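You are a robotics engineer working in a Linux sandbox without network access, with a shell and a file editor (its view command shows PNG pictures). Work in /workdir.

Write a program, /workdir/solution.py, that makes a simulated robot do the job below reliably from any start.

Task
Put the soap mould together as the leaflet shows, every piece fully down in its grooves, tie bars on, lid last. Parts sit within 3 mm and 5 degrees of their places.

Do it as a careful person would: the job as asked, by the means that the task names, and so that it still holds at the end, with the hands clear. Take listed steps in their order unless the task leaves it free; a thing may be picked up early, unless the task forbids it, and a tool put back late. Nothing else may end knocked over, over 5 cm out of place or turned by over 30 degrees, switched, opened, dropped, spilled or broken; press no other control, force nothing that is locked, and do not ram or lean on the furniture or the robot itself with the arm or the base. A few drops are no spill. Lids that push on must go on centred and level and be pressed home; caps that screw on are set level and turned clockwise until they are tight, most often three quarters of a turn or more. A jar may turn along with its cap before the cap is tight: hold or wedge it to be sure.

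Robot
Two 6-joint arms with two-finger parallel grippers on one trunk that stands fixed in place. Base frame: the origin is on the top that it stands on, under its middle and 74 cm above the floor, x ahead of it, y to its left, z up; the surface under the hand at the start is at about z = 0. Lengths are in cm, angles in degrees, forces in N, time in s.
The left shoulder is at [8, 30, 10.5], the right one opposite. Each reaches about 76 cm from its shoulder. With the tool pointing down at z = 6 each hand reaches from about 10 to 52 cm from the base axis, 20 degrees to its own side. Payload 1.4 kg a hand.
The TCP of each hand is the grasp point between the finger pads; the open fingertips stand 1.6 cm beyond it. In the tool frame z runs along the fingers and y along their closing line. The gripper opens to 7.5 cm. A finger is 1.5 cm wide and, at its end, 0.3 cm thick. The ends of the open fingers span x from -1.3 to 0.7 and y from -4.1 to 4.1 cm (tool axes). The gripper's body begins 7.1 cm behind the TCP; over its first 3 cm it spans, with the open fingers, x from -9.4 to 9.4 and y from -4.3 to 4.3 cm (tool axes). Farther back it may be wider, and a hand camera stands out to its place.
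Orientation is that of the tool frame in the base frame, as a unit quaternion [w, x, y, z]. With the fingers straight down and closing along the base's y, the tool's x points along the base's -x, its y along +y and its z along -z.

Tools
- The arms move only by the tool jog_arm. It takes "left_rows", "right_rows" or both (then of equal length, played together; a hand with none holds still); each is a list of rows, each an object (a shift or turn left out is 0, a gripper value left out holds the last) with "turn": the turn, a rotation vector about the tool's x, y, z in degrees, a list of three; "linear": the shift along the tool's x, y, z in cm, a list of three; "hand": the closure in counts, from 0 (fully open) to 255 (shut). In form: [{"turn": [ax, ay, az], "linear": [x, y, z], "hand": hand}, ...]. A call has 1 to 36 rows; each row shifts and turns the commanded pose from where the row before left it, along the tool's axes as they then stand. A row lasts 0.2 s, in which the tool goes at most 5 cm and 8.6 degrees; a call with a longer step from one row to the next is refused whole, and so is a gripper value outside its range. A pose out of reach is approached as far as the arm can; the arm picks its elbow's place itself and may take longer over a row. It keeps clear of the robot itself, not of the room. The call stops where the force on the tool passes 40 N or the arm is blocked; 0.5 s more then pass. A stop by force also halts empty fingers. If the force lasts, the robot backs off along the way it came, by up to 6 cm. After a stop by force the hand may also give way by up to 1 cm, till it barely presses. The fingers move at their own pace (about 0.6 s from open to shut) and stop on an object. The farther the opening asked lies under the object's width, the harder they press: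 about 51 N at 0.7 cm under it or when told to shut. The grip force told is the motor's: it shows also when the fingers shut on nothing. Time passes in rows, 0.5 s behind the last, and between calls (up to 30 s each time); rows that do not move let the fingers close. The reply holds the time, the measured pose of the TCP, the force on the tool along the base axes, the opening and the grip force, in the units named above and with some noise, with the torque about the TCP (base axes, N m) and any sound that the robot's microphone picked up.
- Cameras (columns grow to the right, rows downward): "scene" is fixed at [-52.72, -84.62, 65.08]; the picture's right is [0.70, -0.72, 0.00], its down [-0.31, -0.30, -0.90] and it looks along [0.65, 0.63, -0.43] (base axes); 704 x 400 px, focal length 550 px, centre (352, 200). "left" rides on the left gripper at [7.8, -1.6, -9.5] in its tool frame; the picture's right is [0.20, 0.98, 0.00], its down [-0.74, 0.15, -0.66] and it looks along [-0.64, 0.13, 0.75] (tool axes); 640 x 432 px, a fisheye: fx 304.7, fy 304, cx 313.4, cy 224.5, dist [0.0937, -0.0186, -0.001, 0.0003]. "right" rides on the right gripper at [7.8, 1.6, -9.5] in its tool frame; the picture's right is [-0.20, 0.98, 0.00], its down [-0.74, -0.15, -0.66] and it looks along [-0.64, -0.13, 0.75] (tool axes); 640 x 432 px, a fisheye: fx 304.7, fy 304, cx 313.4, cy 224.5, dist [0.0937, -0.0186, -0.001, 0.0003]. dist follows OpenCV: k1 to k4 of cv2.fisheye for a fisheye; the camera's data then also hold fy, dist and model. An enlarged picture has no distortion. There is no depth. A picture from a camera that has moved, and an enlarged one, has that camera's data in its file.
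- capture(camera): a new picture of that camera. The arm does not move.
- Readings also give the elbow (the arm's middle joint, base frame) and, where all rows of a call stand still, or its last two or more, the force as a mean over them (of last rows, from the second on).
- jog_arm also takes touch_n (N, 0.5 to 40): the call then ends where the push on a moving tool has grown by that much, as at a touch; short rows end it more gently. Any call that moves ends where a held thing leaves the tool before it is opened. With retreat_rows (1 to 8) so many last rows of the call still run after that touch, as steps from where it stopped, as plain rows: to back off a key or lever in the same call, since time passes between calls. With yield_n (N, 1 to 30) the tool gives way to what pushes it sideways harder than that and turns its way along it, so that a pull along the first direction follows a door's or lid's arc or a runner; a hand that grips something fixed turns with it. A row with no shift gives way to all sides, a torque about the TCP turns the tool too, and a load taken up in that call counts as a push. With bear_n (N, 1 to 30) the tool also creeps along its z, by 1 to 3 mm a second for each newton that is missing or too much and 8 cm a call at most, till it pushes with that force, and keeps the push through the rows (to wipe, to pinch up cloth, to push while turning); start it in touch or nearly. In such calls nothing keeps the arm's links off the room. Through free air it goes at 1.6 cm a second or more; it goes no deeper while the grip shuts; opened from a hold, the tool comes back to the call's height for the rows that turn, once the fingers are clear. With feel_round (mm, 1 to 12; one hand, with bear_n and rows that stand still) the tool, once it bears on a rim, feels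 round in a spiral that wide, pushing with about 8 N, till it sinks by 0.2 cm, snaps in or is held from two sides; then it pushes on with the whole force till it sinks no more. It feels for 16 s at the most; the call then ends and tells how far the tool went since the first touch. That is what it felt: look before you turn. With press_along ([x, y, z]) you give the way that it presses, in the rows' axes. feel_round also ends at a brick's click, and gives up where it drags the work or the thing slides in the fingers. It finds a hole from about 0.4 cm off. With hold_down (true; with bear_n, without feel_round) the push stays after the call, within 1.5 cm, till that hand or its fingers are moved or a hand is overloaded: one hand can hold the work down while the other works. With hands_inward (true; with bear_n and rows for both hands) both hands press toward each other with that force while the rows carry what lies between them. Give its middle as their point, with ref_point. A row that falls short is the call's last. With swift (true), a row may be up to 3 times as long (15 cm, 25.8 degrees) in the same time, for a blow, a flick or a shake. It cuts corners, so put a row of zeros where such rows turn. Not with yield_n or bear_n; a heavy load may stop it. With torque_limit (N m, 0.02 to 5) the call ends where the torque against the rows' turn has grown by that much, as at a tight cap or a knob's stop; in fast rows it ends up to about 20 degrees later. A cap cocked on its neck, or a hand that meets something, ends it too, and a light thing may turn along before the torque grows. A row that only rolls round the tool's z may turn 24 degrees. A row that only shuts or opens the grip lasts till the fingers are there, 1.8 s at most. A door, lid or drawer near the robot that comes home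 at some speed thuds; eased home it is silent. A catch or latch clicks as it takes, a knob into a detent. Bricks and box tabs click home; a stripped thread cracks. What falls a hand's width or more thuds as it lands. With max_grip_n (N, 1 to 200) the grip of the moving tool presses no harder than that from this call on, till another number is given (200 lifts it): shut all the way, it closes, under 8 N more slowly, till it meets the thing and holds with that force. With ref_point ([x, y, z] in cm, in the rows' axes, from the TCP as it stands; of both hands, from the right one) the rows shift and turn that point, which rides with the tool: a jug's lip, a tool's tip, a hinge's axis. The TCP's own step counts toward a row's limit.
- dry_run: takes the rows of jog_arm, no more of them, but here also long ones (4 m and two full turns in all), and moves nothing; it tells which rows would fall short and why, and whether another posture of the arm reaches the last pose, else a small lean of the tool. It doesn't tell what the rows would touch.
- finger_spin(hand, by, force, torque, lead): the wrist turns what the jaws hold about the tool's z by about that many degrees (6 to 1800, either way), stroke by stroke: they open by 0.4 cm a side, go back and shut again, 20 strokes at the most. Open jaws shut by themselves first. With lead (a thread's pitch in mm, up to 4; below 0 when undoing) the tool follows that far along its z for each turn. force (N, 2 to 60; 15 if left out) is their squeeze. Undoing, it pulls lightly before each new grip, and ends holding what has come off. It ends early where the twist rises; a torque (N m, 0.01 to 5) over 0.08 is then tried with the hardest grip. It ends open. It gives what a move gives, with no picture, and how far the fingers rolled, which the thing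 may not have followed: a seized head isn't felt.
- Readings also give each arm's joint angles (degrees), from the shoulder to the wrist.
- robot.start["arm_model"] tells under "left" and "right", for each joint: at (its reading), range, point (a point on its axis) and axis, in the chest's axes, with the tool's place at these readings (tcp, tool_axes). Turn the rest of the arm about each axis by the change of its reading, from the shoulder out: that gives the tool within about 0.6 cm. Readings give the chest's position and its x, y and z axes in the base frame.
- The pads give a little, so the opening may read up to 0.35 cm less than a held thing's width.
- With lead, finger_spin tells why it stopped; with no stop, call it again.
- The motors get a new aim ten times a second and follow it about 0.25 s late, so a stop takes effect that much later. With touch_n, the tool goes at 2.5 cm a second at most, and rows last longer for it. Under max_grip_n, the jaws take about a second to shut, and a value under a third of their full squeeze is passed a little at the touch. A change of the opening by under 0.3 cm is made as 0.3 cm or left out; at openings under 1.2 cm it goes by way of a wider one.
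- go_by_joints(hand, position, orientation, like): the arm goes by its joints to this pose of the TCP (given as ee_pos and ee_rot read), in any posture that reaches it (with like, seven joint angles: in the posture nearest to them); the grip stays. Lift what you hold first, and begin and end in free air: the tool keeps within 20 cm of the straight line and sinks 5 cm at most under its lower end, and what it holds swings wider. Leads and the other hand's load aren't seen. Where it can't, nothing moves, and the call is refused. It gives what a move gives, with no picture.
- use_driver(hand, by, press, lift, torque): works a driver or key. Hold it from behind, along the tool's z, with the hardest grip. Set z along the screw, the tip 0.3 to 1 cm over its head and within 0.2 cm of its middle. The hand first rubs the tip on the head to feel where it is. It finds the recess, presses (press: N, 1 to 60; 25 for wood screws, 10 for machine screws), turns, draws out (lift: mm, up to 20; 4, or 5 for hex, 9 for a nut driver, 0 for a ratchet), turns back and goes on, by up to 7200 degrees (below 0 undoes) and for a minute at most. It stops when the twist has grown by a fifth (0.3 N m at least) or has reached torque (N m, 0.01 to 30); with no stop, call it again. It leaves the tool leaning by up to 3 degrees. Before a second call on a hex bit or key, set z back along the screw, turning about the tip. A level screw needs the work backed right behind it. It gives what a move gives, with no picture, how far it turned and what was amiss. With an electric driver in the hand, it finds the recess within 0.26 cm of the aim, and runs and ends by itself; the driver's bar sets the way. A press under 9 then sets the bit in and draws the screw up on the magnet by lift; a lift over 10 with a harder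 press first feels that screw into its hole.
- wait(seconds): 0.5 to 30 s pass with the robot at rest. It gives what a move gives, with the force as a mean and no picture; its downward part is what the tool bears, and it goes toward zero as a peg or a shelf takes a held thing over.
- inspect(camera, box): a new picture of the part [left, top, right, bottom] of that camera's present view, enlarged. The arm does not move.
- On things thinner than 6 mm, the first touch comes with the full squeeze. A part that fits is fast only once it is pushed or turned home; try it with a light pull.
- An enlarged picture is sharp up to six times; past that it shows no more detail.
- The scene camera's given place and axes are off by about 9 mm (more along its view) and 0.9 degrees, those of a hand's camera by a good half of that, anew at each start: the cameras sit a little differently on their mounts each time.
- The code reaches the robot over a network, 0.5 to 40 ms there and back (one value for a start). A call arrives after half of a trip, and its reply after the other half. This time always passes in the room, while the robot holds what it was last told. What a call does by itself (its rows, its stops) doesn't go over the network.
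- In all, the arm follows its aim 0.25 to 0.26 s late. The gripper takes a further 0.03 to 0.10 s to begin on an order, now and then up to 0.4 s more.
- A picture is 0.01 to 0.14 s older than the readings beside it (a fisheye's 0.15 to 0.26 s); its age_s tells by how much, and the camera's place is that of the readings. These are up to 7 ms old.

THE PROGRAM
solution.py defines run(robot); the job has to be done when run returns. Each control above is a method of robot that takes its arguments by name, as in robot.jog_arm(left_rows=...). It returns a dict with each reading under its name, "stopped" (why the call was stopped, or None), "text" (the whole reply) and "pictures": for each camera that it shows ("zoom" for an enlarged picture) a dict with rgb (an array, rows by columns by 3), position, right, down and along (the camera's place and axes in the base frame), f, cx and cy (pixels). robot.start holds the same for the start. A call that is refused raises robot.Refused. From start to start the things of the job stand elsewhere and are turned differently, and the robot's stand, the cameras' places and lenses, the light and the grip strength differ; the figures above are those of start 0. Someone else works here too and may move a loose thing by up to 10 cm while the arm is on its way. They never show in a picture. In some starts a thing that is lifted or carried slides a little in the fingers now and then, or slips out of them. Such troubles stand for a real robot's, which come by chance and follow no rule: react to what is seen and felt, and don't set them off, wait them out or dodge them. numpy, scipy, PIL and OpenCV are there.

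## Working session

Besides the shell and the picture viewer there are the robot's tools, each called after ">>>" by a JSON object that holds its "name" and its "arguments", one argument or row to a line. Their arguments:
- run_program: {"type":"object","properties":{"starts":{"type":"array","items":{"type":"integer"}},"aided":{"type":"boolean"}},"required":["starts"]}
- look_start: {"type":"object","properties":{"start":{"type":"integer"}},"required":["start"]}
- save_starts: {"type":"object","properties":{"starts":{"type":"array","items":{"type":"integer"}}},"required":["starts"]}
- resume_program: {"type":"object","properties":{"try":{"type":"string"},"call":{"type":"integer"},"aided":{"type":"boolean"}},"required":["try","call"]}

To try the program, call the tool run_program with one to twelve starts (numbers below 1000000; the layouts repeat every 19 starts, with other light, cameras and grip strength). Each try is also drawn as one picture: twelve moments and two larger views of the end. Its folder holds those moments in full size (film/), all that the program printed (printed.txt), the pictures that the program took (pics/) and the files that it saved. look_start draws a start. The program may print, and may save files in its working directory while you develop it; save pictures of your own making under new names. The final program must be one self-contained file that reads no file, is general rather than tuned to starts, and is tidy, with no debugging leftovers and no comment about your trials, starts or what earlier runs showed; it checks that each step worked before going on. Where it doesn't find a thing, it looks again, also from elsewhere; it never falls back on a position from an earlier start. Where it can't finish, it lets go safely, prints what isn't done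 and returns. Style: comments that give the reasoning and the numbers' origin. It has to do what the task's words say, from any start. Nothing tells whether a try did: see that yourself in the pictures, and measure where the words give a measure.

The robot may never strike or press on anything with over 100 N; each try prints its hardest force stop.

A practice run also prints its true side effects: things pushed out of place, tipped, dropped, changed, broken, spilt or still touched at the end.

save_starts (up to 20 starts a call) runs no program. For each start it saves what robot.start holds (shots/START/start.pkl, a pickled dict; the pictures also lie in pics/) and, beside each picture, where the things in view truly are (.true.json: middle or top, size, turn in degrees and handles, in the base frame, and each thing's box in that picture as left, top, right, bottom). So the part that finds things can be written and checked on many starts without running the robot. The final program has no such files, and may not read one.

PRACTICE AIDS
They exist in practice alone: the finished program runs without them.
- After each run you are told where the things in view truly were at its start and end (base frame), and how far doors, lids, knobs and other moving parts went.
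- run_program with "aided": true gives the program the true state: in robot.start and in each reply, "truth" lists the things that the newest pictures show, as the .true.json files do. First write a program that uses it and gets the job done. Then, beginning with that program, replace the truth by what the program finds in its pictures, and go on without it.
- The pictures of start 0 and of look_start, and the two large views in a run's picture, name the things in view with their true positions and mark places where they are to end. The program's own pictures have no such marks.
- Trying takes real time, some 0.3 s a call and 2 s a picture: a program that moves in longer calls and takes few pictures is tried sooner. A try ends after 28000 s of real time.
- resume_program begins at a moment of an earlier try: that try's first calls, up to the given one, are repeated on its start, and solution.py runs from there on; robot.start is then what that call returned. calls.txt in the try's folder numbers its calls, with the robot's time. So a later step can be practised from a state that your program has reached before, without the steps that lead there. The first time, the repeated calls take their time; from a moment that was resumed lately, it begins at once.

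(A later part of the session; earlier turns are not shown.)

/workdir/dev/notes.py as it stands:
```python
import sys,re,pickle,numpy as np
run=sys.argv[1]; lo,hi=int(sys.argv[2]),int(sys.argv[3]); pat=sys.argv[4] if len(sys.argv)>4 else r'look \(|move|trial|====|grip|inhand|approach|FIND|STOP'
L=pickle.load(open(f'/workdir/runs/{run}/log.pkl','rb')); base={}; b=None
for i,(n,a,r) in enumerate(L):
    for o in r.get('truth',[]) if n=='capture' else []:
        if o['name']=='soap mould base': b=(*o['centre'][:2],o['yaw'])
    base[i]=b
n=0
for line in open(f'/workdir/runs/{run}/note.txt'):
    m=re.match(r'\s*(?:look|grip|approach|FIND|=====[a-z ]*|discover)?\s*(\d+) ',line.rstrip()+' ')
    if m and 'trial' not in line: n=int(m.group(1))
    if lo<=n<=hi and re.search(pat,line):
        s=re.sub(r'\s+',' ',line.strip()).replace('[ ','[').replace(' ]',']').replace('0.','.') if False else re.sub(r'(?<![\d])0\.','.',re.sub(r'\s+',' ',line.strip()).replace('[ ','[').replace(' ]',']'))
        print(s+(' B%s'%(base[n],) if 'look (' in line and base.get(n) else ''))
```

```bash
cd /workdir; cat src/j_job.py src/z_run.py
```

```text
# ---------------------------------------------------------------- the job

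# Here the sides point away from the left shoulder and the cross pieces away from the right one.
# Lowering a part then moves only joints that don't shift it across its groove.
BEST_PLACE = shift(27, 6) @ turn(z=-32)
POLE_RADIUS = 5.0  # the foot of the robot's trunk


class Job(Handling):
    # ---- the base

    def base_room(self, place):
        """The least distance of the base in this place from other things, the trunk and the arms' feet."""
        outline = self.base.shape.points[::25] * [1, 1, 0]
        points = apply(place, np.vstack([outline + z * UP for z in (0.7, 2.0)]))
        feet = [(np.zeros(2), POLE_RADIUS), (self.left.points[0, :2], 9.0), (self.right.points[0, :2], 9.0)]
        return min(self.world.room(points, self.base.family()), LEAFLET_X + 4 - points[:, 0].max(),
                   *[np.linalg.norm(points[:, :2] - middle, axis=1).min() - radius for middle, radius in feet])

    def workable(self, place):
        plates = [place @ shift(x, 0, z) @ turn(z=90) @ turn(y=slant) @ plate_grasp(self.ends[0])
                  for x in (-PIN_X, PIN_X) for z, slant in ((BASE_SIZE[2], 0), (MOULD_TOP + 2, 10), (SKY, 0))]
        sides = [place @ shift(0, y, z) @ turn(y=4) @ SIDE_GRASP for y in (-GROOVE_Y, GROOVE_Y) for z in (0, SKY + 1)]
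        return self.right.reaches(*plates) and self.left.reaches(*sides)

    def choose_way(self):
        """The stops on the way to the place nearest to the best one that the base can be slid to:
        straight or with a bend, and if possible 2 cm from everything, as the soft arm strays by about one."""
        def cost(place):
            distance, angle = gap(place, BEST_PLACE)
            return distance + angle / 3

        def free(way, least):
            return all(self.base_room(blend(start, end, k / 8)) > least
                       for start, end in zip([now, *way], way) for k in range(1, 9))
        now = upright(self.base.pose)
        if cost(now) < 4 and self.workable(now):
            return [now]
        places = [shift(x, y) @ BEST_PLACE @ turn(z=angle) for x in np.arange(-6, 7, 1.5) for y in np.arange(-9, 7, 1.5)
                  for angle in range(-24, 45, 4)]
        for spare, place in product((2.0, 1.0, 0.3), sorted(places, key=cost)):
            if self.base_room(place) > spare + 0.5 and self.workable(place):
                bends = [[shift(x, y) @ blend(now, place, 0.5)] for x, y in product((0, -3, 3), (0, -2, 2)) if x or y]
                for bend in [[], *bends]:
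                    if free([*bend, place], min(self.base_room(now), spare) - 0.3):
                        return [*bend, place]
        return [now]

    def bring_base(self):
        """Slides the base, held by a rim, to where both arms work well on it."""
        base = self.base
        for _ in range(5):
            if abs(wrap(heading(base.pose) - heading(BEST_PLACE))) > 90:  # both its ends are alike
                base.put(None, base.pose @ HALF_TURN, spread(0.3, 0.3, 0.02, 0.1, 0.1, 1))
            way = self.choose_way()
            if within(base.pose, way[-1], 1.5, 4):
                break
            rim = (GROOVE_Y + (SIDE_SIZE[1] + PLAY) / 2 + BASE_SIZE[1] / 2) / 2
            holds = [(hand, shift(0, y, 3.2) @ flip @ aimed(0)) for hand in (self.left, self.right)
                     for y in (-rim, rim) for flip in (STILL, HALF_TURN)]

            def strain(hold):
                stops = base.pose, blend(base.pose, way[-1], 0.5), *way
                solved = [hold[0].solve(stop @ hold[1], margin=5) for stop in stops]
                return sum(1000 * miss for _, miss in solved) + max(abs(joints[5]) for joints, _ in solved)
            hand, grasp = min(holds, key=strain)
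            if self.approach(hand, base, grasp, 3.2):
                self.drag(hand, way)
            else:
                self.find_again(hand, base)
            self.park(hand)
        if not self.workable(upright(base.pose)):
            raise Trouble('the base could not be brought within reach of both arms')

    def drag(self, hand, way):
        """Friction holds the soft arm back by centimetres, so its command is led by what it lags."""
        base, lead = self.base, np.zeros(6)
        hand.grip(0)
        grasp = inv(base.pose) @ hand.pose
        for step in range(40 * (hand.opening > 1)):
            if within(base.pose, way[-1], 1, 2.5):
                break
            if way[1:] and within(base.pose, way[0], 2, 5):
                way = way[1:]
            distance, angle = gap(base.pose, way[0])
            wanted = hand.solve(blend(base.pose, way[0], 1 / max(distance / 1.5, angle / 4, 1)) @ grasp, hand.joints)[0]
            stopped = hand.send([hand.chain(joints + lead)[0] for joints in ((hand.joints + wanted) / 2, wanted)], rest=0)
            lead = 0.95 * (lead + 0.7 * (wanted - hand.joints))
            base.put(None, upright(hand.pose @ inv(grasp)), spread(0.5, 0.5, 0.03, 0.3, 0.3, 3))
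            if stopped or hand.opening < 1:
                break
            if step % 3 == 2:
                hand.look()
                grasp = upright(inv(base.pose) @ hand.pose @ inv(grasp)) @ grasp
        hand.relax()
        hand.grip(3.2)
        self.go(hand, shift(z=8) @ hand.pose)
        base.loosen(spread(0.5, 0.5, 0, 0, 0, 3))
        if not hand.look().confirms(base):
            self.find_again(hand, base)

    # ---- the pieces

    def across(self, x, z):
        """The seat of a cross piece: between the tops of the two sides as they now stand."""
        near, far = sorted((apply(side.pose, (x * np.sign(side.local[0, 0]), 0, SIDE_SIZE[2])) for side in self.sides),
                           key=lambda point: apply(inv(self.base.pose), point)[1])
        return shift(*(near + far)[:2] / 2, z) @ turn(z=np.arctan2(*(far - near)[1::-1]) / DEG)

    def sits(self, hand, part, place):
        """Whether a part that was let go has its place on the base. One picture may mistake a height
        for a distance, so where it says no, the hand looks from two more places."""
        left, here = inv(self.base.pose) @ part.pose, hand.pose
        for aside in (0, 5, -5):
            if aside:
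                self.fly(hand, self.raised(hand, here @ shift(y=aside)))
            part.put(self.base, place, spread(0.15, 0.1, 0.05, 1, 0.3, 0.7))
            fit = self.look_at_mould(hand)
            self.reconsider(self.watcher or hand, fit.pictures[0], part, [left, shift(z=1) @ place],
                            spread(0.3, 0.15, 0.5, 1.5, 3, 1))
            distance, angle = gap(place, part.local)
            if fit.confirms(part) and distance < 0.4 and angle < 3.5 and standoff(part, inv(place) @ part.local) < 0.25:
                return True
        return False

    def fit(self, hand, parts, take, spare, seat, half, enter):
        """Takes one of some alike parts, puts it in and makes sure that it sits right, or else does it again."""
        def on_base(part):
            if not part.known:
                return False
            middle = apply(inv(self.base.pose) @ part.pose, part.shape.middle)
            return (np.abs(middle[:2]) < np.divide(BASE_SIZE[:2], 2)).all()
        parts = [part for part in parts if part not in self.done]
        for attempt in range(5):
            try:
                if not hand.held:  # a part that lies wrongly on the mould is in the way of all others
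                    take(hand, list(filter(on_base, parts)) or parts, spare)
                part, seating = hand.held, Seating(self, hand, seat, half, attempt)
                if not enter(seating):
                    raise Jam(f'the {part.name} would not go in')
                # A part that sticks is let go all the same: pulling it would bring the mould up with it.
                seating.down()
            except Jam as jam:
                print('Trying again:', jam)
                self.rise(hand)
                if attempt:  # the slots are so alike that a mould moved by one of them looks unmoved
                    self.find_again(hand, self.base)
                continue
            except Slip as slip:
                print('Trying again:', slip)
                self.park(self.other(hand))
                self.find_again(hand, slip.part)
                continue
            place = inv(self.base.pose) @ seat() @ seating.flip
            self.release(hand, spare)
            if self.sits(hand, part, place):
                return self.done.add(part)
            print(f'Trying again: the {part.name} does not sit right')
        raise Trouble(f'the {parts[0].name} could not be put in')

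    def fit_side(self):
        def groove():  # its slots have to face the middle
            return self.base.pose @ shift(0, -GROOVE_Y * np.sign(self.left.held.local[0, 0]), GROOVE_FLOOR)
        self.fit(self.left, self.sides, self.take_thin, 2.2, groove, SIDE_SIZE[0] / 2, seat_side)

    def fit_plate(self, plates, x):
        slot = partial(self.across, x, BASE_SIZE[2])
        self.fit(self.right, plates, self.take_thin, 1.8, slot, END_SIZE[0] / 2, seat_plate)

    def tie_grasp(self, tie, x):
        """A grasp for a bar as it lies, or None. Far out the wrist has to roll towards the arm.
        Near its own foot it can't lean ahead, and then may not reach over the mould."""
        top = top_face(tie)

        def grasps(alongs, leans):
            return [top @ flip @ shift(along, 0, -0.6) @ turn(x=roll) @ shift(z=z) @ aimed(lean)
                    for roll in (0, 8, -8, 16, -16) for along in alongs for z in (1.2, 1.6)
                    for lean in leans for flip in (STILL, HALF_TURN)]
        grasp = self.best_grasp(self.right, tie, grasps((0, -1.5, 1.5, -3, 3), (20, 14, 28)), 1.6, self.tie_places(x))
        if grasp is None:
            grasp = self.best_grasp(self.right, tie, grasps((0, 2.5, -2.5, 4.5, -4.5), (10, 0, -8)), 1.6)
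        return grasp

    def tie_places(self, x):
        return [self.across(x, MOULD_TOP) @ flip for flip in (STILL, HALF_TURN)]

    def take_tie(self, x, hand, ties, spare):
        """A bar that comes up on edge, or in a grasp that won't do, is laid on the rack and taken again."""
        for _ in range(3):
            self.take(hand, ties, lambda tie: self.tie_grasp(tie, x), spare)
            tie = hand.held
            if not by_edges(tie) and self.delivers(hand, inv(tie.local), self.tie_places(x)):
                return
            # Let go 50 degrees over, a bar on edge is well past the 34 at which it balances.
            self.put_back(hand, 50 * by_edges(tie))
            ties = [tie]
        raise Trouble('the tie bar could not be taken flat')

    def fit_tie(self, x):
        self.seek(self.right, self.ties, [[self.outlook(self.right, -12)]])
        pins = partial(self.across, x, MOULD_TOP)
        self.fit(self.right, self.ties, partial(self.take_tie, x), 1.6, pins, GROOVE_Y, seat_tie)

    def fit_lid(self):
        # Held crosswise, the lid leaves the camera a view of both tie bars. The fingertips go down to 3 mm over it.
        grasps = [flip @ turn(z=angle) @ shift(z=3.45) @ aimed(lean) for lean in (15, 25)
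                  for angle in (-70, -50, -30, -10, 10, 30, 50, 70) for flip in (STILL, HALF_TURN)]

        def seat():
            return self.base.pose @ shift(z=MOULD_TOP - PLUG_SIZE[2])

        def take(hand, lids, spare):
            places = [seat(), seat() @ HALF_TURN]
            self.take(hand, lids, lambda lid: self.best_grasp(hand, lid, grasps, spare, places), spare)
        self.fit(self.left, [self.lid], take, 3.0, seat, LID_SIZE[0] / 2, seat_lid)

    def steps(self):
        """The leaflet's steps in their order, each with its name."""
        return [('finding the parts', self.survey), ('placing the base', self.bring_base),
                *[('side', self.fit_side)] * 2,
                ('clearing the left hand', partial(self.park, self.left)),
                *[('end board', partial(self.fit_plate, self.ends, x)) for x in (-END_X, END_X)],
                *[('divider', partial(self.fit_plate, self.dividers, k * SLOT_PITCH)) for k in range(-2, 3)],
                *[('tie bar', partial(self.fit_tie, x)) for x in (-PIN_X, PIN_X)],
                ('clearing the right hand', partial(self.park, self.right)),
                ('lid', self.fit_lid),
                *[(f'clearing the {hand.side} hand', partial(self.park, hand)) for hand in (self.left, self.right)]]

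    def let_go(self, hand):
        """Puts down what the hand holds, and takes it out of the way."""
        hand.relax()
        if hand.held:
            self.put_back(hand, 0)
        hand.grip(min(hand.opening + 1, FULL_OPENING))
        self.park(hand)


def run(robot):
    job = Job(robot)
    steps = job.steps()
    for k, (name, step) in enumerate(steps):
        try:
            step()
        except Exception as trouble:  # whatever the cause, the hands have to let go safely
            print(f'Stopped: {trouble}. Not done:', ', '.join(name for name, _ in steps[k:]))
            break
    else:
        print('The soap mould is put together.')
        return
    for hand in (job.left, job.right):
        try:
            job.let_go(hand)
        except Exception as trouble:
            print(f'The {hand.side} hand could not be cleared: {trouble}.')
```

```bash
cd /workdir; sed -n 450,460p runs/055_start228/calls.txt; echo ...; sed -n 595,610p runs/055_start228/calls.txt; sed -n 736,760p runs/055_start228/calls.txt; python3 dev/notes.py 055_start228 440 800 '.' | cut -c1-220 | head -70
```

```text
450 566.5 s jog_arm
451 568.4 s jog_arm
452 570.0 s jog_arm
453 570.0 s capture
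454 574.5 s jog_arm
455 574.6 s capture
456 574.9 s dry_run
457 575.0 s dry_run
458 575.1 s dry_run
459 575.2 s dry_run
460 575.3 s dry_run
...
595 590.7 s dry_run
596 590.9 s dry_run
597 590.9 s dry_run
598 595.5 s jog_arm
599 595.5 s capture
600 602.5 s jog_arm
601 602.5 s capture
602 606.6 s jog_arm
603 606.6 s capture
604 615.3 s dry_run
605 615.4 s dry_run
606 615.5 s dry_run
607 615.6 s dry_run
608 615.7 s dry_run
609 615.8 s dry_run
610 615.9 s dry_run
736 630.5 s jog_arm
737 631.4 s jog_arm
738 631.4 s capture
739 632.9 s jog_arm
740 633.0 s capture
741 634.7 s jog_arm
742 634.7 s capture
743 636.9 s jog_arm
744 638.4 s jog_arm
745 640.2 s jog_arm
746 640.2 s capture
747 642.9 s jog_arm
748 644.4 s jog_arm
749 644.4 s capture
750 647.1 s jog_arm
751 648.0 s jog_arm
752 649.9 s jog_arm
753 651.5 s jog_arm
754 652.7 s jog_arm
755 656.0 s jog_arm
756 656.0 s capture
757 663.0 s jog_arm
758 663.1 s capture
759 667.2 s jog_arm
760 667.2 s capture
look 442 right .89 820 inn [.05 -.02 -.03 .06 .09 -.01] chi 3.8
hop 443 [1 1 1 1 1 1] [-.16 -3.46 11.62 -8.3 -.11 .04] miss [.1 1.47 -.35 .35 .11 -.24]
hop 444 [1 1 1 1 0 0] [-. -1.12 -.24 .14 . .] miss [-.11 .11 -.32 .35 -.03 -.01]
hop 445 [1 0 0 0 0 0] [.12 . . . . .] miss [-.07 -.09 .15 -.05 . .02]
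look 446 right .89 810 inn [. . .01 .01 -.01 -.07] chi 2.5
446 look (-.05 -.09) far [-.08 -.02 2.33] near [-.08 -.07 2.37] roll -.2 F [.6 2.7 .4] tilt [-.5 .7]
447 move far [-.02 -.04 .7] near [-.02 -.08 .74] roll -.2 F [.7 2.3 -.3] tilt [-.5 .7]
look 448 right .90 811 inn [-. . .04 . -.05 -.03] chi 2.6
448 look (-.04 -.08) far [-.06 -.01 .7] near [-.06 -.05 .72] roll -.1 F [.7 2.3 -.3] tilt [-.5 .5]
trial True depth 1.09
449 move far [.01 -.01 .02] near [.01 -.04 -.01] roll .0 F [.7 2.6 1.] tilt [-.5 .5]
grip 451 (3.67,) 3.69 .1
look 453 right .92 799 inn [.06 .02 -.06 -.02 .02 .04] chi 2.5
sits 453 True [-.07 .01 .06 -.61 .11 -.07]
placed [('t', -.07, .01, .06, -.61, .11, -.07)]
===== tie bar 453
look 455 right .94 395 inn [-.04 .02 .03 -.02 -.03 .06] chi 2.3
best 597 tie bar [272] of 300 lean 0
FIND 597 tie bar
look 599 right .85 72 inn [.11 .06 -. -.01 -.06 .13] chi 2.9
look 601 right .79 216 inn [.07 .02 .01 .01 .03 .18] chi 1.2
look 603 right .88 402 inn [.03 . .02 -.06 .09 -.02] chi 1.2
discover 603 tie bar True [17.41 -37.31 1.39] -31 [. -.02 1.]
found [.02 -.02 -.03 -1.14 -.24 -.01] cpu 9
best 735 tie bar [272] of 300 lean -1
look 738 right .94 352 inn [.07 -. -.01 -.01 -.12 .08] chi 1.3
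look 740 right .90 353 inn [. .02 .05 -.02 -.08 .09] chi 1.5
look 742 right .83 350 inn [.07 -.07 .03 -.12 -.04 -.02] chi 2.6
approach 742 tie bar True [-.05 -.01 -.02 .98 -.36 -.17] grasp [1.5 .44 2.44] -176
grip 743 (0,) 2.1 50.9
look 746 right .97 427 inn [.06 .02 -.09 -.01 -.02 -.06] chi 3.7
FIND 746 put_back
look 749 right .93 587 inn [-.04 .04 .02 . -.12 .04] chi 3.9
grip 752 (3.3,) 3.3 .0
best 753 tie bar [0] of 300 lean 0
FIND 753 tie bar
look 756 right .95 510 inn [-.04 .03 .09 -.2 .07 -.04] chi 2.3
look 758 right .85 622 inn [.29 -.02 -.04 .04 -.33 .12] chi 2.9
look 760 right .87 754 inn [.03 .01 -. .01 .18 -.06] chi 2.2
discover 760 tie bar True [34.56 -22.14 2.98] 0 [. . 1.]
found [-.03 -.29 -.06 .04 -.24 .33] cpu 11
best 760 tie bar [0] of 300 lean 0
look 763 right .93 581 inn [-.1 .05 .02 . -.19 .13] chi 3.3
look 765 right .94 571 inn [.08 .07 -.03 .06 -.03 .03] chi 2.9
look 767 right .96 591 inn [-.02 -.08 -.03 .01 .09 -.09] chi 2.0
approach 767 tie bar True [.14 .04 .1 -.26 .54 .06] grasp [. . 2.1] 180
grip 768 (0,) 2.1 50.9
look 771 right .90 594 inn [-. . .03 -.01 -.11 .05] chi 1.7
look 774 right .90 913 inn [-.05 .02 .03 -.02 -.07 .04] chi 2.9
hop 775 [1 1 1 1 1 1] [-.12 -1.04 7.06 -5.79 -.56 -.34] miss [.1 1.16 -1.08 .77 -.26 -.74]
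hop 776 [1 1 1 1 0 0] [-.16 -.59 .08 .09 . .] miss [-.05 .59 -.52 .72 -.21 -.14]
hop 777 [1 1 1 1 0 0] [-.03 -.37 .12 -.4 . .] miss [-. .29 .32 -.4 -.03 .14]
look 778 right .88 901 inn [.02 -.02 .08 .13 .13 -.05] chi 4.2
778 look (.04 -.08) far [-.02 .17 1.86] near [-.02 .03 1.97] roll .4 F [2.9 2.1 -.4] tilt [-.4 .6]
hop 779 [1 1 1 1 0 1] [-.17 -.62 .24 -.38 . .68] miss [.07 .17 -.11 -.15 . -.28]
hop 780 [1 1 1 1 0 0] [-.05 -.25 .26 .04 . .] miss [-.03 -.13 -.5 .46 . .04]
hop 781 [1 1 1 1 0 0] [.02 .21 .37 -.36 . .] miss [-.02 -.2 .16 -.15 .01 .23]
look 782 right .89 901 inn [-.01 .02 . -.02 -.01 .01] chi 2.3
782 look (-.00 -.01) far [-.09 .02 2.4] near [-.09 .03 2.37] roll .3 F [2.4 .4 -.3] tilt [-.5 .7]
783 move far [.05 -.09 .66] near [.05 -.04 .61] roll .2 F [2.4 1.8 .6] tilt [-.5 .7]
look 784 right .90 848 inn [-.03 .02 .01 .05 .13 -.04] chi 2.7
784 look (-.09 -.04) far [-.04 -.01 .69] near [-.04 .03 .65] roll .3 F [2.4 1.8 .6] tilt [-.4 .7]
trial True depth 1.13
785 move far [.15 -.04 .1] near [.15 -.03 .04] roll .2 F [1.7 .4 .9] tilt [-.4 .7]
grip 787 (3.7,) 3.69 .1
look 789 right .94 760 inn [-.02 -.02 -. -.06 -.06 .09] chi 2.4
sits 789 True [-.04 -.03 .06 -.85 .17 -.38]
placed [('t', -.04, -.03, .06, -.85, .17, -.38)]
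===== clearing the right hand 789
placed [('t', -.04, -.03, .06, -.85, .17, -.38)]
```

```bash
cd /workdir; python3 dev/notes.py 055_start226 0 130 '.' | cut -c1-200 | head -90; cat runs/055_start226/printed.txt | tail -30
```

```text
===== finding the parts 0
look 3 left .00 0 inn [-.02 .04 .03 -.13 -.05 -.] chi .0
discover 3 base True [26.97 9.8 -.] -10 [. -. 1.]
look 5 left .82 119 inn [.03 .02 -. -.01 -.01 .04] chi 2.8
discover 5 stand True [35.36 46.11 -.] 2 [. . 1.]
discover 5 lid True [34.4 40.06 1.53] 2 [-. .01 1.]
look 8 right .85 296 inn [.05 -1.21 -1.7 1.72 -.08 -.06] chi 2.6
look 10 right .89 109 inn [-. -. -. -.01 -.01 -.01] chi 2.1
discover 10 rack True [31.56 -24.48 -.] -5 [-. -. 1.]
placed []
===== placing the base 10
look 13 left .90 630 inn [.22 .29 .16 .05 .15 .25] chi 4.8
look 15 left .87 514 inn [-.08 -.04 -.04 -.04 .16 -.07] chi 2.8
look 17 left .91 424 inn [.09 -.02 -.15 .14 -.02 .] chi 4.8
approach 17 base True [.02 -.06 -.07 -.11 -.22 -.14] grasp [. 6.6 3.2] 180
grip 18 (0,) 1.78 52.7
look 22 left .96 394 inn [.04 . .03 .33 .23 .02] chi 6.0
look 26 left .94 324 inn [.01 .16 .09 .1 -.05 .04] chi 3.0
grip 29 (3.2,) 3.19 .2
look 31 left .92 522 inn [-.02 .16 .15 -.29 -.45 .2] chi 4.9
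placed []
===== side 33
best 33 side [0] of 4 lean 0
best 33 side [0] of 4 lean 0
look 36 left .92 532 inn [-.34 .38 .6 .02 -.46 .18] chi 5.2
look 38 left .87 663 inn [.12 -.09 -.12 -.1 .18 -.03] chi 3.5
look 40 left .84 660 inn [.06 .02 -.01 -.12 -.09 .05] chi 4.1
approach 40 side True [-.05 -.05 .08 .11 -.28 -.] grasp [. . 5.8] 0
grip 41 (0,) 1.36 52.5
inhand [. .03 -.07 . .13 .59] w 1.36
look 44 left .94 311 inn [-.1 .2 -.13 .37 .29 -.03] chi 4.8
look 47 left .90 772 inn [-.11 -. -.06 -.14 -.7 .25] chi 6.4
hop 48 [1 1 1 1 1 1] [-.66 -.67 7.46 -7.64 -.16 -.38] miss [-.17 -.3 .46 -.33 .02 -.76]
hop 49 [1 0 0 0 0 1] [.26 . . . . .8] miss [-.11 . .01 .05 . .1]
hop 50 [1 0 0 0 0 0] [.15 . . . . .] miss [.03 -.07 .13 -.01 . .18]
look 51 left .87 779 inn [.11 .07 .14 .11 -.01 .05] chi 4.7
51 look (.03 -.08) far [-.86 .15 2.05] near [-.78 -.04 4.33] roll -.1 F [1.1 -2.2 -1.4] tilt [.1 -.]
hop 52 [1 0 0 0 0 0] [.19 . . . . .] miss [-.02 -.18 .45 -.19 . .1]
hop 53 [1 0 0 0 0 0] [.12 . . . . .] miss [-.01 . . . . .11]
look 54 left .86 708 inn [.01 .09 .04 .03 -.09 -.01] chi 4.0
54 look (.03 -.12) far [-.96 -.03 2.] near [-.88 -.21 4.32] roll -.1 F [.7 -.7 -.8] tilt [.2 -.]
hop 55 [1 0 0 0 0 1] [-.14 . . . . -.47] miss [.12 -.02 .07 . -.01 -.28]
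hop 56 [1 0 0 0 0 0] [-.16 . . . . .] miss [.06 -.03 .02 . -.01 .]
hop 57 [1 0 0 0 0 0] [-.06 . . . . .] miss [-.18 -.02 .05 -.02 -.03 .]
hop 58 [1 0 0 0 0 0] [.17 . . . . .] miss [-.11 .01 -.09 -.01 -.01 .25]
hop 59 [1 0 0 0 0 0] [.12 . . . . .] miss [.17 . .04 -.02 . -.01]
look 60 left .86 723 inn [.03 .01 .08 -.02 -.06 .06] chi 2.7
60 look (-.13 -.02) far [-.95 -.17 2.03] near [-.87 -.02 4.29] roll -.1 F [1.2 -.9 -1.7] tilt [.2 -.]
hop 61 [1 0 0 0 0 0] [-.22 . . . . .] miss [.22 -.01 .11 .07 .03 .08]
hop 62 [1 0 0 0 0 0] [-.13 . . . . .] miss [-.02 . .04 -.04 . -.09]
look 63 left .87 733 inn [-. .02 .03 -.02 -.15 .01] chi 4.7
63 look (.00 .06) far [-.93 -.1 2.02] near [-.85 .01 4.27] roll -.1 F [.3 -.9 -1.] tilt [.1 -.]
hop 64 [1 0 0 0 0 0] [-.12 . . . . .] miss [.12 -. .1 . . -.02]
hop 65 [1 0 0 0 0 0] [-.09 . . . . .] miss [-.07 . . . . .]
hop 66 [1 0 0 0 0 0] [.08 . . . . .] miss [-.02 . -.03 .04 . .15]
hop 67 [1 0 0 0 0 0] [.05 . . . . .] miss [-.05 . . . . .]
hop 68 [1 0 0 0 0 0] [.05 . . . . .] miss [-.05 . . . . .]
69 move far [-.9 . .48] near [-.84 -. 2.53] roll -.3 F [.8 -.9 -1.2] tilt [.1 -.]
look 70 left .87 699 inn [. .06 .01 .06 -.04 -.02] chi 2.5
70 look (.00 -.00) far [-.87 -.02 .57] near [-.8 -.08 2.61] roll -.3 F [.8 -.9 -1.2] tilt [.2 -.]
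trial True depth .83
71 move far [. -.01 .01] near [.01 .08 .22] roll -.1 F [.7 -.9 -.3] tilt [.2 -.]
inhand [-.04 . -. -.09 .31 .15] w 1.36
look 72 left .86 628 inn [.01 .02 .01 .01 -.05 -.05] chi 2.1
72 look (-.01 .08) far [.09 -.04 .17] near [.09 .08 .17] roll .2 F [.7 -.9 -.3] tilt [.3 -.]
73 move far [.03 -. .09] near [.03 .07 -.02] roll .1 F [1.7 -2.1 .4] tilt [.3 -.]
grip 75 (3.5600000000000005,) 3.57 .1
look 77 left .90 759 inn [-.02 -.02 -.03 -.09 -.13 .01] chi 2.2
sits 77 True [-.07 -.02 .04 -.14 .19 -.06]
placed [('s', -.07, -.02, .04, -.14, .19, -.06)]
===== side 77
best 77 side [0] of 4 lean -0
best 77 side [0] of 4 lean -0
look 80 left .92 373 inn [-. .01 -.03 .1 -.01 -.09] chi 2.7
look 82 left .87 377 inn [.02 .01 .03 -.02 -.11 .01] chi 2.2
look 84 left .84 412 inn [-.01 .05 .02 -.11 .03 .02] chi 1.9
approach 84 side True [-.07 .03 -.04 -.01 .06 .16] grasp [. . 5.8] 180
grip 85 (0,) 1.36 53.2
look 88 left .92 354 inn [-.14 .18 -.03 .34 .23 .17] chi 3.9
inhand [.23 -. -.01 .02 -.94 .19] w 1.36
look 91 left .85 634 inn [.03 -.05 -.01 .1 -.38 .4] chi 5.4 ['rack', 'divider', 'divider', 'divider']
hop 92 [1 1 1 1 1 1] [.23 -.07 6.81 -6.95 .2 .31] miss [.1 -.02 -.36 .57 .34 -.08]
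hop 93 [1 0 0 0 0 0] [.12 . . . . .] miss [-.11 -.02 .02 -. . .01]
hop 94 [1 0 0 0 0 0] [.11 . . . . .] miss [-.09 -.03 .03 -.03 -. .18]
hop 95 [1 0 0 0 0 0] [.13 . . . . .] miss [.07 -.07 .11 -.04 . .19]
look 96 left .86 607 inn [.01 -.01 .04 -.13 -.04 .07] chi 3.1 ['rack', 'divider', 'divider', 'divider']
96 look (-.02 -.07) far [-.8 -. 2.29] near [-.72 -.05 4.59] roll .4 F [.9 -.8 -1.3] tilt [-.2 -.1]
97 move far [-.87 -.02 .6] near [-.79 -.08 2.76] roll .3 F [1.6 .1 -.9] tilt [-.2 -.1]
look 98 left .89 569 inn [-.01 -. . -.16 . -.01] chi 3.5 ['rack', 'end board', 'divider', 'divider']
98 look (-.02 -.08) far [-.82 -.03 .67] near [-.75 -.14 2.77] roll .4 F [1.6 .1 -.9] tilt [-.4 -.1]
FIND 110 116 rack False lean -0 
FIND 469 475 tie bar False lean 0 
PUT_BACK 559
FIND 614 620 lid False lean -0 
The soap mould is put together.
B(27,6,-31) s+44 s+28 e++56 e++38 d++44 d++39 d++50 d++43 d++54 t+36 t+137
```

```bash
cd /workdir; cat src/[a-z]_*.py > solution.py; python3 -m py_compile solution.py; wc solution.py; awk 'length>120 {print FILENAME": "FNR": "length}' src/*.py; python3 -m pyflakes solution.py 2>&1 | head; grep -nE "open\(|pickle|truth|start [0-9]|trial|debug" solution.py; diff <(cat old/final_a.py) solution.py
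```

```text
  2195  14643 115532 solution.py
src/c_vision.py: 114: 123
src/e_hand.py: 9: 123
src/f_find.py: 74: 123
src/f_find.py: 145: 122
src/f_find.py: 147: 123
src/g_seat.py: 90: 124
src/h_scene.py: 24: 123
src/h_scene.py: 227: 126
src/i_take.py: 192: 122
src/i_take.py: 244: 121
src/j_job.py: 87: 122
python3.13: No module named pyflakes
520,521c520,523
<     def loosen(self, doubt):
<         self.world.loosen(self.at, doubt)
---
>     def loosen(self, doubt, pivot=(0, 0, 0)):
>         """Adds doubt, with the turns about this point of the thing."""
>         ways = carry(shift(*pivot)) * doubt
>         self.world.cover[self.at, self.at] += ways @ ways.T
1225a1228
>         self.higher = 0.3 * min(attempt, 2)  # a new attempt allows for a part that hangs lower than it looks
1311c1314
<         above = s.slanted(s.far, -0.8, rim + 0.7, 4, y, y)
---
>         above = s.slanted(s.far, -0.8, rim + 0.7 + s.higher, 4, y, y)
1314c1317
<         if s.sinks(s.far, rim, shift(z=-rim - 0.5)):
---
>         if s.sinks(s.far, rim, shift(z=-rim - 0.5 - s.higher)):
1334c1337
<         above = s.slanted(s.far, x - 0.2 + 0.2 * (s.attempt % 2), rim + 0.5, 10, y, y)
---
>         above = s.slanted(s.far, x - 0.2 + 0.2 * (s.attempt % 2), rim + 0.5 + s.higher, 10, y, y)
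1337c1340
<         if s.sinks(s.far, rim, shift(z=-1.1), shift(0.3 - x, 0, -1.65), depth=0.7):
---
>         if s.sinks(s.far, rim, shift(z=-1.1 - s.higher), shift(0.3 - x, 0, -1.65 - s.higher), depth=0.7):
1360c1363
<         above = shift(x, y, rim + 0.5)
---
>         above = shift(x, y, rim + 0.5 + s.higher)
1363c1366
<         if s.sinks(s.middle, rim, shift(z=-1.6)):
---
>         if s.sinks(s.middle, rim, shift(z=-1.6 - s.higher)):
1392,1393c1395,1396
< IN_HAND = spread(0.5, 0.05, 0.35, 0.4, 4, 0.4)  # the pads hold a part's faces, but it may slide along them
< ON_EDGES = IN_HAND[[0, 2, 1, 3, 5, 4]]  # the same where they hold its top and bottom
---
> # How a held part may move, in its own axes: it sinks and tips between the pads, and seldom does more.
> SLIDING, IN_HAND = spread(0.07, 0, 0.35, 0, 4, 0), spread(0.5, 0.05, 0.35, 0.4, 4, 0.4)
1580,1583c1583,1586
<     def reconsider(self, hand, picture, part, guesses, doubt):
<         """Moves a part to the best of some guesses, if that fits the picture clearly better than
<         its present pose does. It is fitted by itself, as the many edges behind it would drown that."""
<         world = self.world
---
>     def reconsider(self, hand, picture, part, guesses, doubt, pivot=(0, 0, 0), enough=0.85):
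>         """Where a picture doesn't show enough of a part's edges, moves it to the best of some guesses, if
>         that fits clearly better. It is fitted by itself, as the many edges behind it would drown that."""
>         world, rest, local, cover = self.world, part.rest, part.local, self.world.cover
1586c1589,1590
<             part.put(part.parent, guess, doubt)
---
>             part.rest, world.cover = guess @ inv(local) @ rest, cover.copy()
>             part.loosen(doubt, pivot)
1596c1600
<         if share > 0.85:
---
>         if share > enough:
1598d1601
<         before = part.rest, world.state.copy(), world.cover.copy()
1603c1606
<             part.rest, world.state, world.cover = before
---
>             part.rest, world.cover = rest, cover
1606,1609c1609,1617
<         """A held part may have sunk and tipped between the pads. The eye is the hand that took the picture."""
<         guesses = [pose(p=-drop * hand.pose[2, :3]) @ turn(y=tilt) @ hand.gripped
<                    for drop in (0.2, 0.8, 1.4) for tilt in (0, -7, 7, -14, 14)]
<         self.reconsider(eye, picture, hand.held, guesses, self.play_in_hand(hand.held))
---
>         """Finds a held part anew if it has moved; the eye is the hand that took the picture. Seen nearly edge
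>         on, 1 mm across the pads looks like 6 mm along them, so a plain slide is tried before anything else."""
>         part = hand.held
>         slides = np.array([pose(p=-drop * hand.pose[2, :3] * (1, 0, 1)) @ turn(y=tilt)
>                            for drop in (0.2, 0.8, 1.4) for tilt in (0, -7, 7, -14, 14)])
>         if part is not self.lid:
>             self.reconsider(eye, picture, part, slides @ part.local, self.play_in_hand(part, SLIDING), inv(part.local)[:3, 3])
>         self.reconsider(eye, picture, part, slides @ hand.gripped, self.play_in_hand(part),
>                         enough=0.85 if part is self.lid else 0.6)
1611,1612c1619,1620
<     def play_in_hand(self, part):
<         return ON_KNOB if part is self.lid else ON_EDGES if by_edges(part) else IN_HAND
---
>     def play_in_hand(self, part, play=IN_HAND):
>         return ON_KNOB if part is self.lid else play[[0, 2, 1, 3, 5, 4]] if by_edges(part) else play
```

```bash
cd /workdir; cat dev/ed.py; cp solution.py /tmp/before.py; for s in "c_vision 114" "e_hand 9" "f_find 74" "f_find 145" "f_find 147" "g_seat 90" "h_scene 24" "h_scene 227" "i_take 192" "i_take 244" "j_job 87"; do set -- $s; sed -n "$2p" src/$1.py; done; cat runs/055_start220/printed.txt | tail -5; ls runs/055_start220/pics | head -3; ls dev/fin.py; cat dev/fin.py
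```

```text
def sub(f,a,b,cnt=1):
    s=open(f).read(); assert a in s,(f,a); open(f,'w').write(s.replace(a,b,cnt))
def between(f,a,b,new):
    s=open(f).read(); i=s.index(a); j=s.index(b,i) if b else len(s); open(f,'w').write(s[:i]+new+s[j:])
        return np.c_[np.full(len(k), index), shape.edge[k], shape.points[k] + shape.bevel * (out - corner), shape.along[k]]
JOINT_SETS = np.array([[1, 0, 0, 0, 0, 0], [1, 0, 0, 0, 0, 1], [1, 1, 1, 1, 0, 0], [1, 1, 1, 1, 0, 1], [1, 1, 1, 1, 1, 1]])
    """How far a thing is from lying at rest (cm): inside something else, or with its middle beside all that it touches."""
        lying, doubt = shift(*-(low + high)[:2] / 2, height - low[2]) @ lie, spread(1.0, 1.0, play, 5 * play, 5 * play, 3)
        starts += [(place @ lying, doubt, 1 - play / 2.5 / len(pictures)) for place in rectangles(level, (high - low)[:2])]
        """Lowers a part that has entered, in steps. It is led 3 mm too far, which the soft arm turns into a few newtons."""
            Fit(world, hand.camera, [Picture(robot.start['pictures'][hand.side])], hand.fingers).search().refine().accept()
            self.reconsider(eye, picture, part, slides @ part.local, self.play_in_hand(part, SLIDING), inv(part.local)[:3, 3])
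        runs = np.cumprod([[self.world.room(outline + length * way, [part]) > -0.2 for length in np.arange(0.5, 5.1, 0.5)]
                grasps = [top_face(part) @ flip @ shift(along, 0, 0.4 - part.shape.size[1]) @ aimed(lean) @ shift(z=-TIP)
            stopped = hand.send([hand.chain(joints + lead)[0] for joints in ((hand.joints + wanted) / 2, wanted)], rest=0)
The soap mould is put together.
B(27,6,-34) s+25 s+27 e++37 e++59 d++56 d++46 d++54 d++41 d++47 t+32 t+34
000_left.json
000_left.png
000_right.json
dev/fin.py
# last true pose of each piece relative to the base
import sys,pickle,numpy as np
for run in sys.argv[1:]:
    L=pickle.load(open(f'/workdir/runs/{run}/log.pkl','rb')); last={}
    for i,(n,a,r) in enumerate(L):
        tr=r.get('truth') if n=='capture' else None
        if not tr: continue
        b=[o for o in tr if o['name']=='soap mould base']
        if not b: continue
        b=b[0]; y=np.radians((b['yaw']+90+30)%180-90-30); c,s=np.cos(y),np.sin(y)
        for o in tr:
            if o['name'] in('divider','end board','tie bar','grooved side','mould lid'):
                d=np.array(o['centre'])-b['centre']; p=(c*d[0]+s*d[1],-s*d[0]+c*d[1])
                if abs(p[0])<17 and abs(p[1])<6.5 and o['centre'][2]<10.6:
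                    key=(o['name'][0],int(round(p[1]/4.9)) if o['name'][0]=='g' else int(round(p[0]/4.45)))
                    last[key]=(i,p,o['centre'][2],o['tilt'])
    print(run,' '.join('%s%d:%.1f%s'%(k[0],k[1],v[2],'' if min(v[3],180-v[3])<2 else '/%d'%v[3]) for k,v in sorted(last.items())))
```

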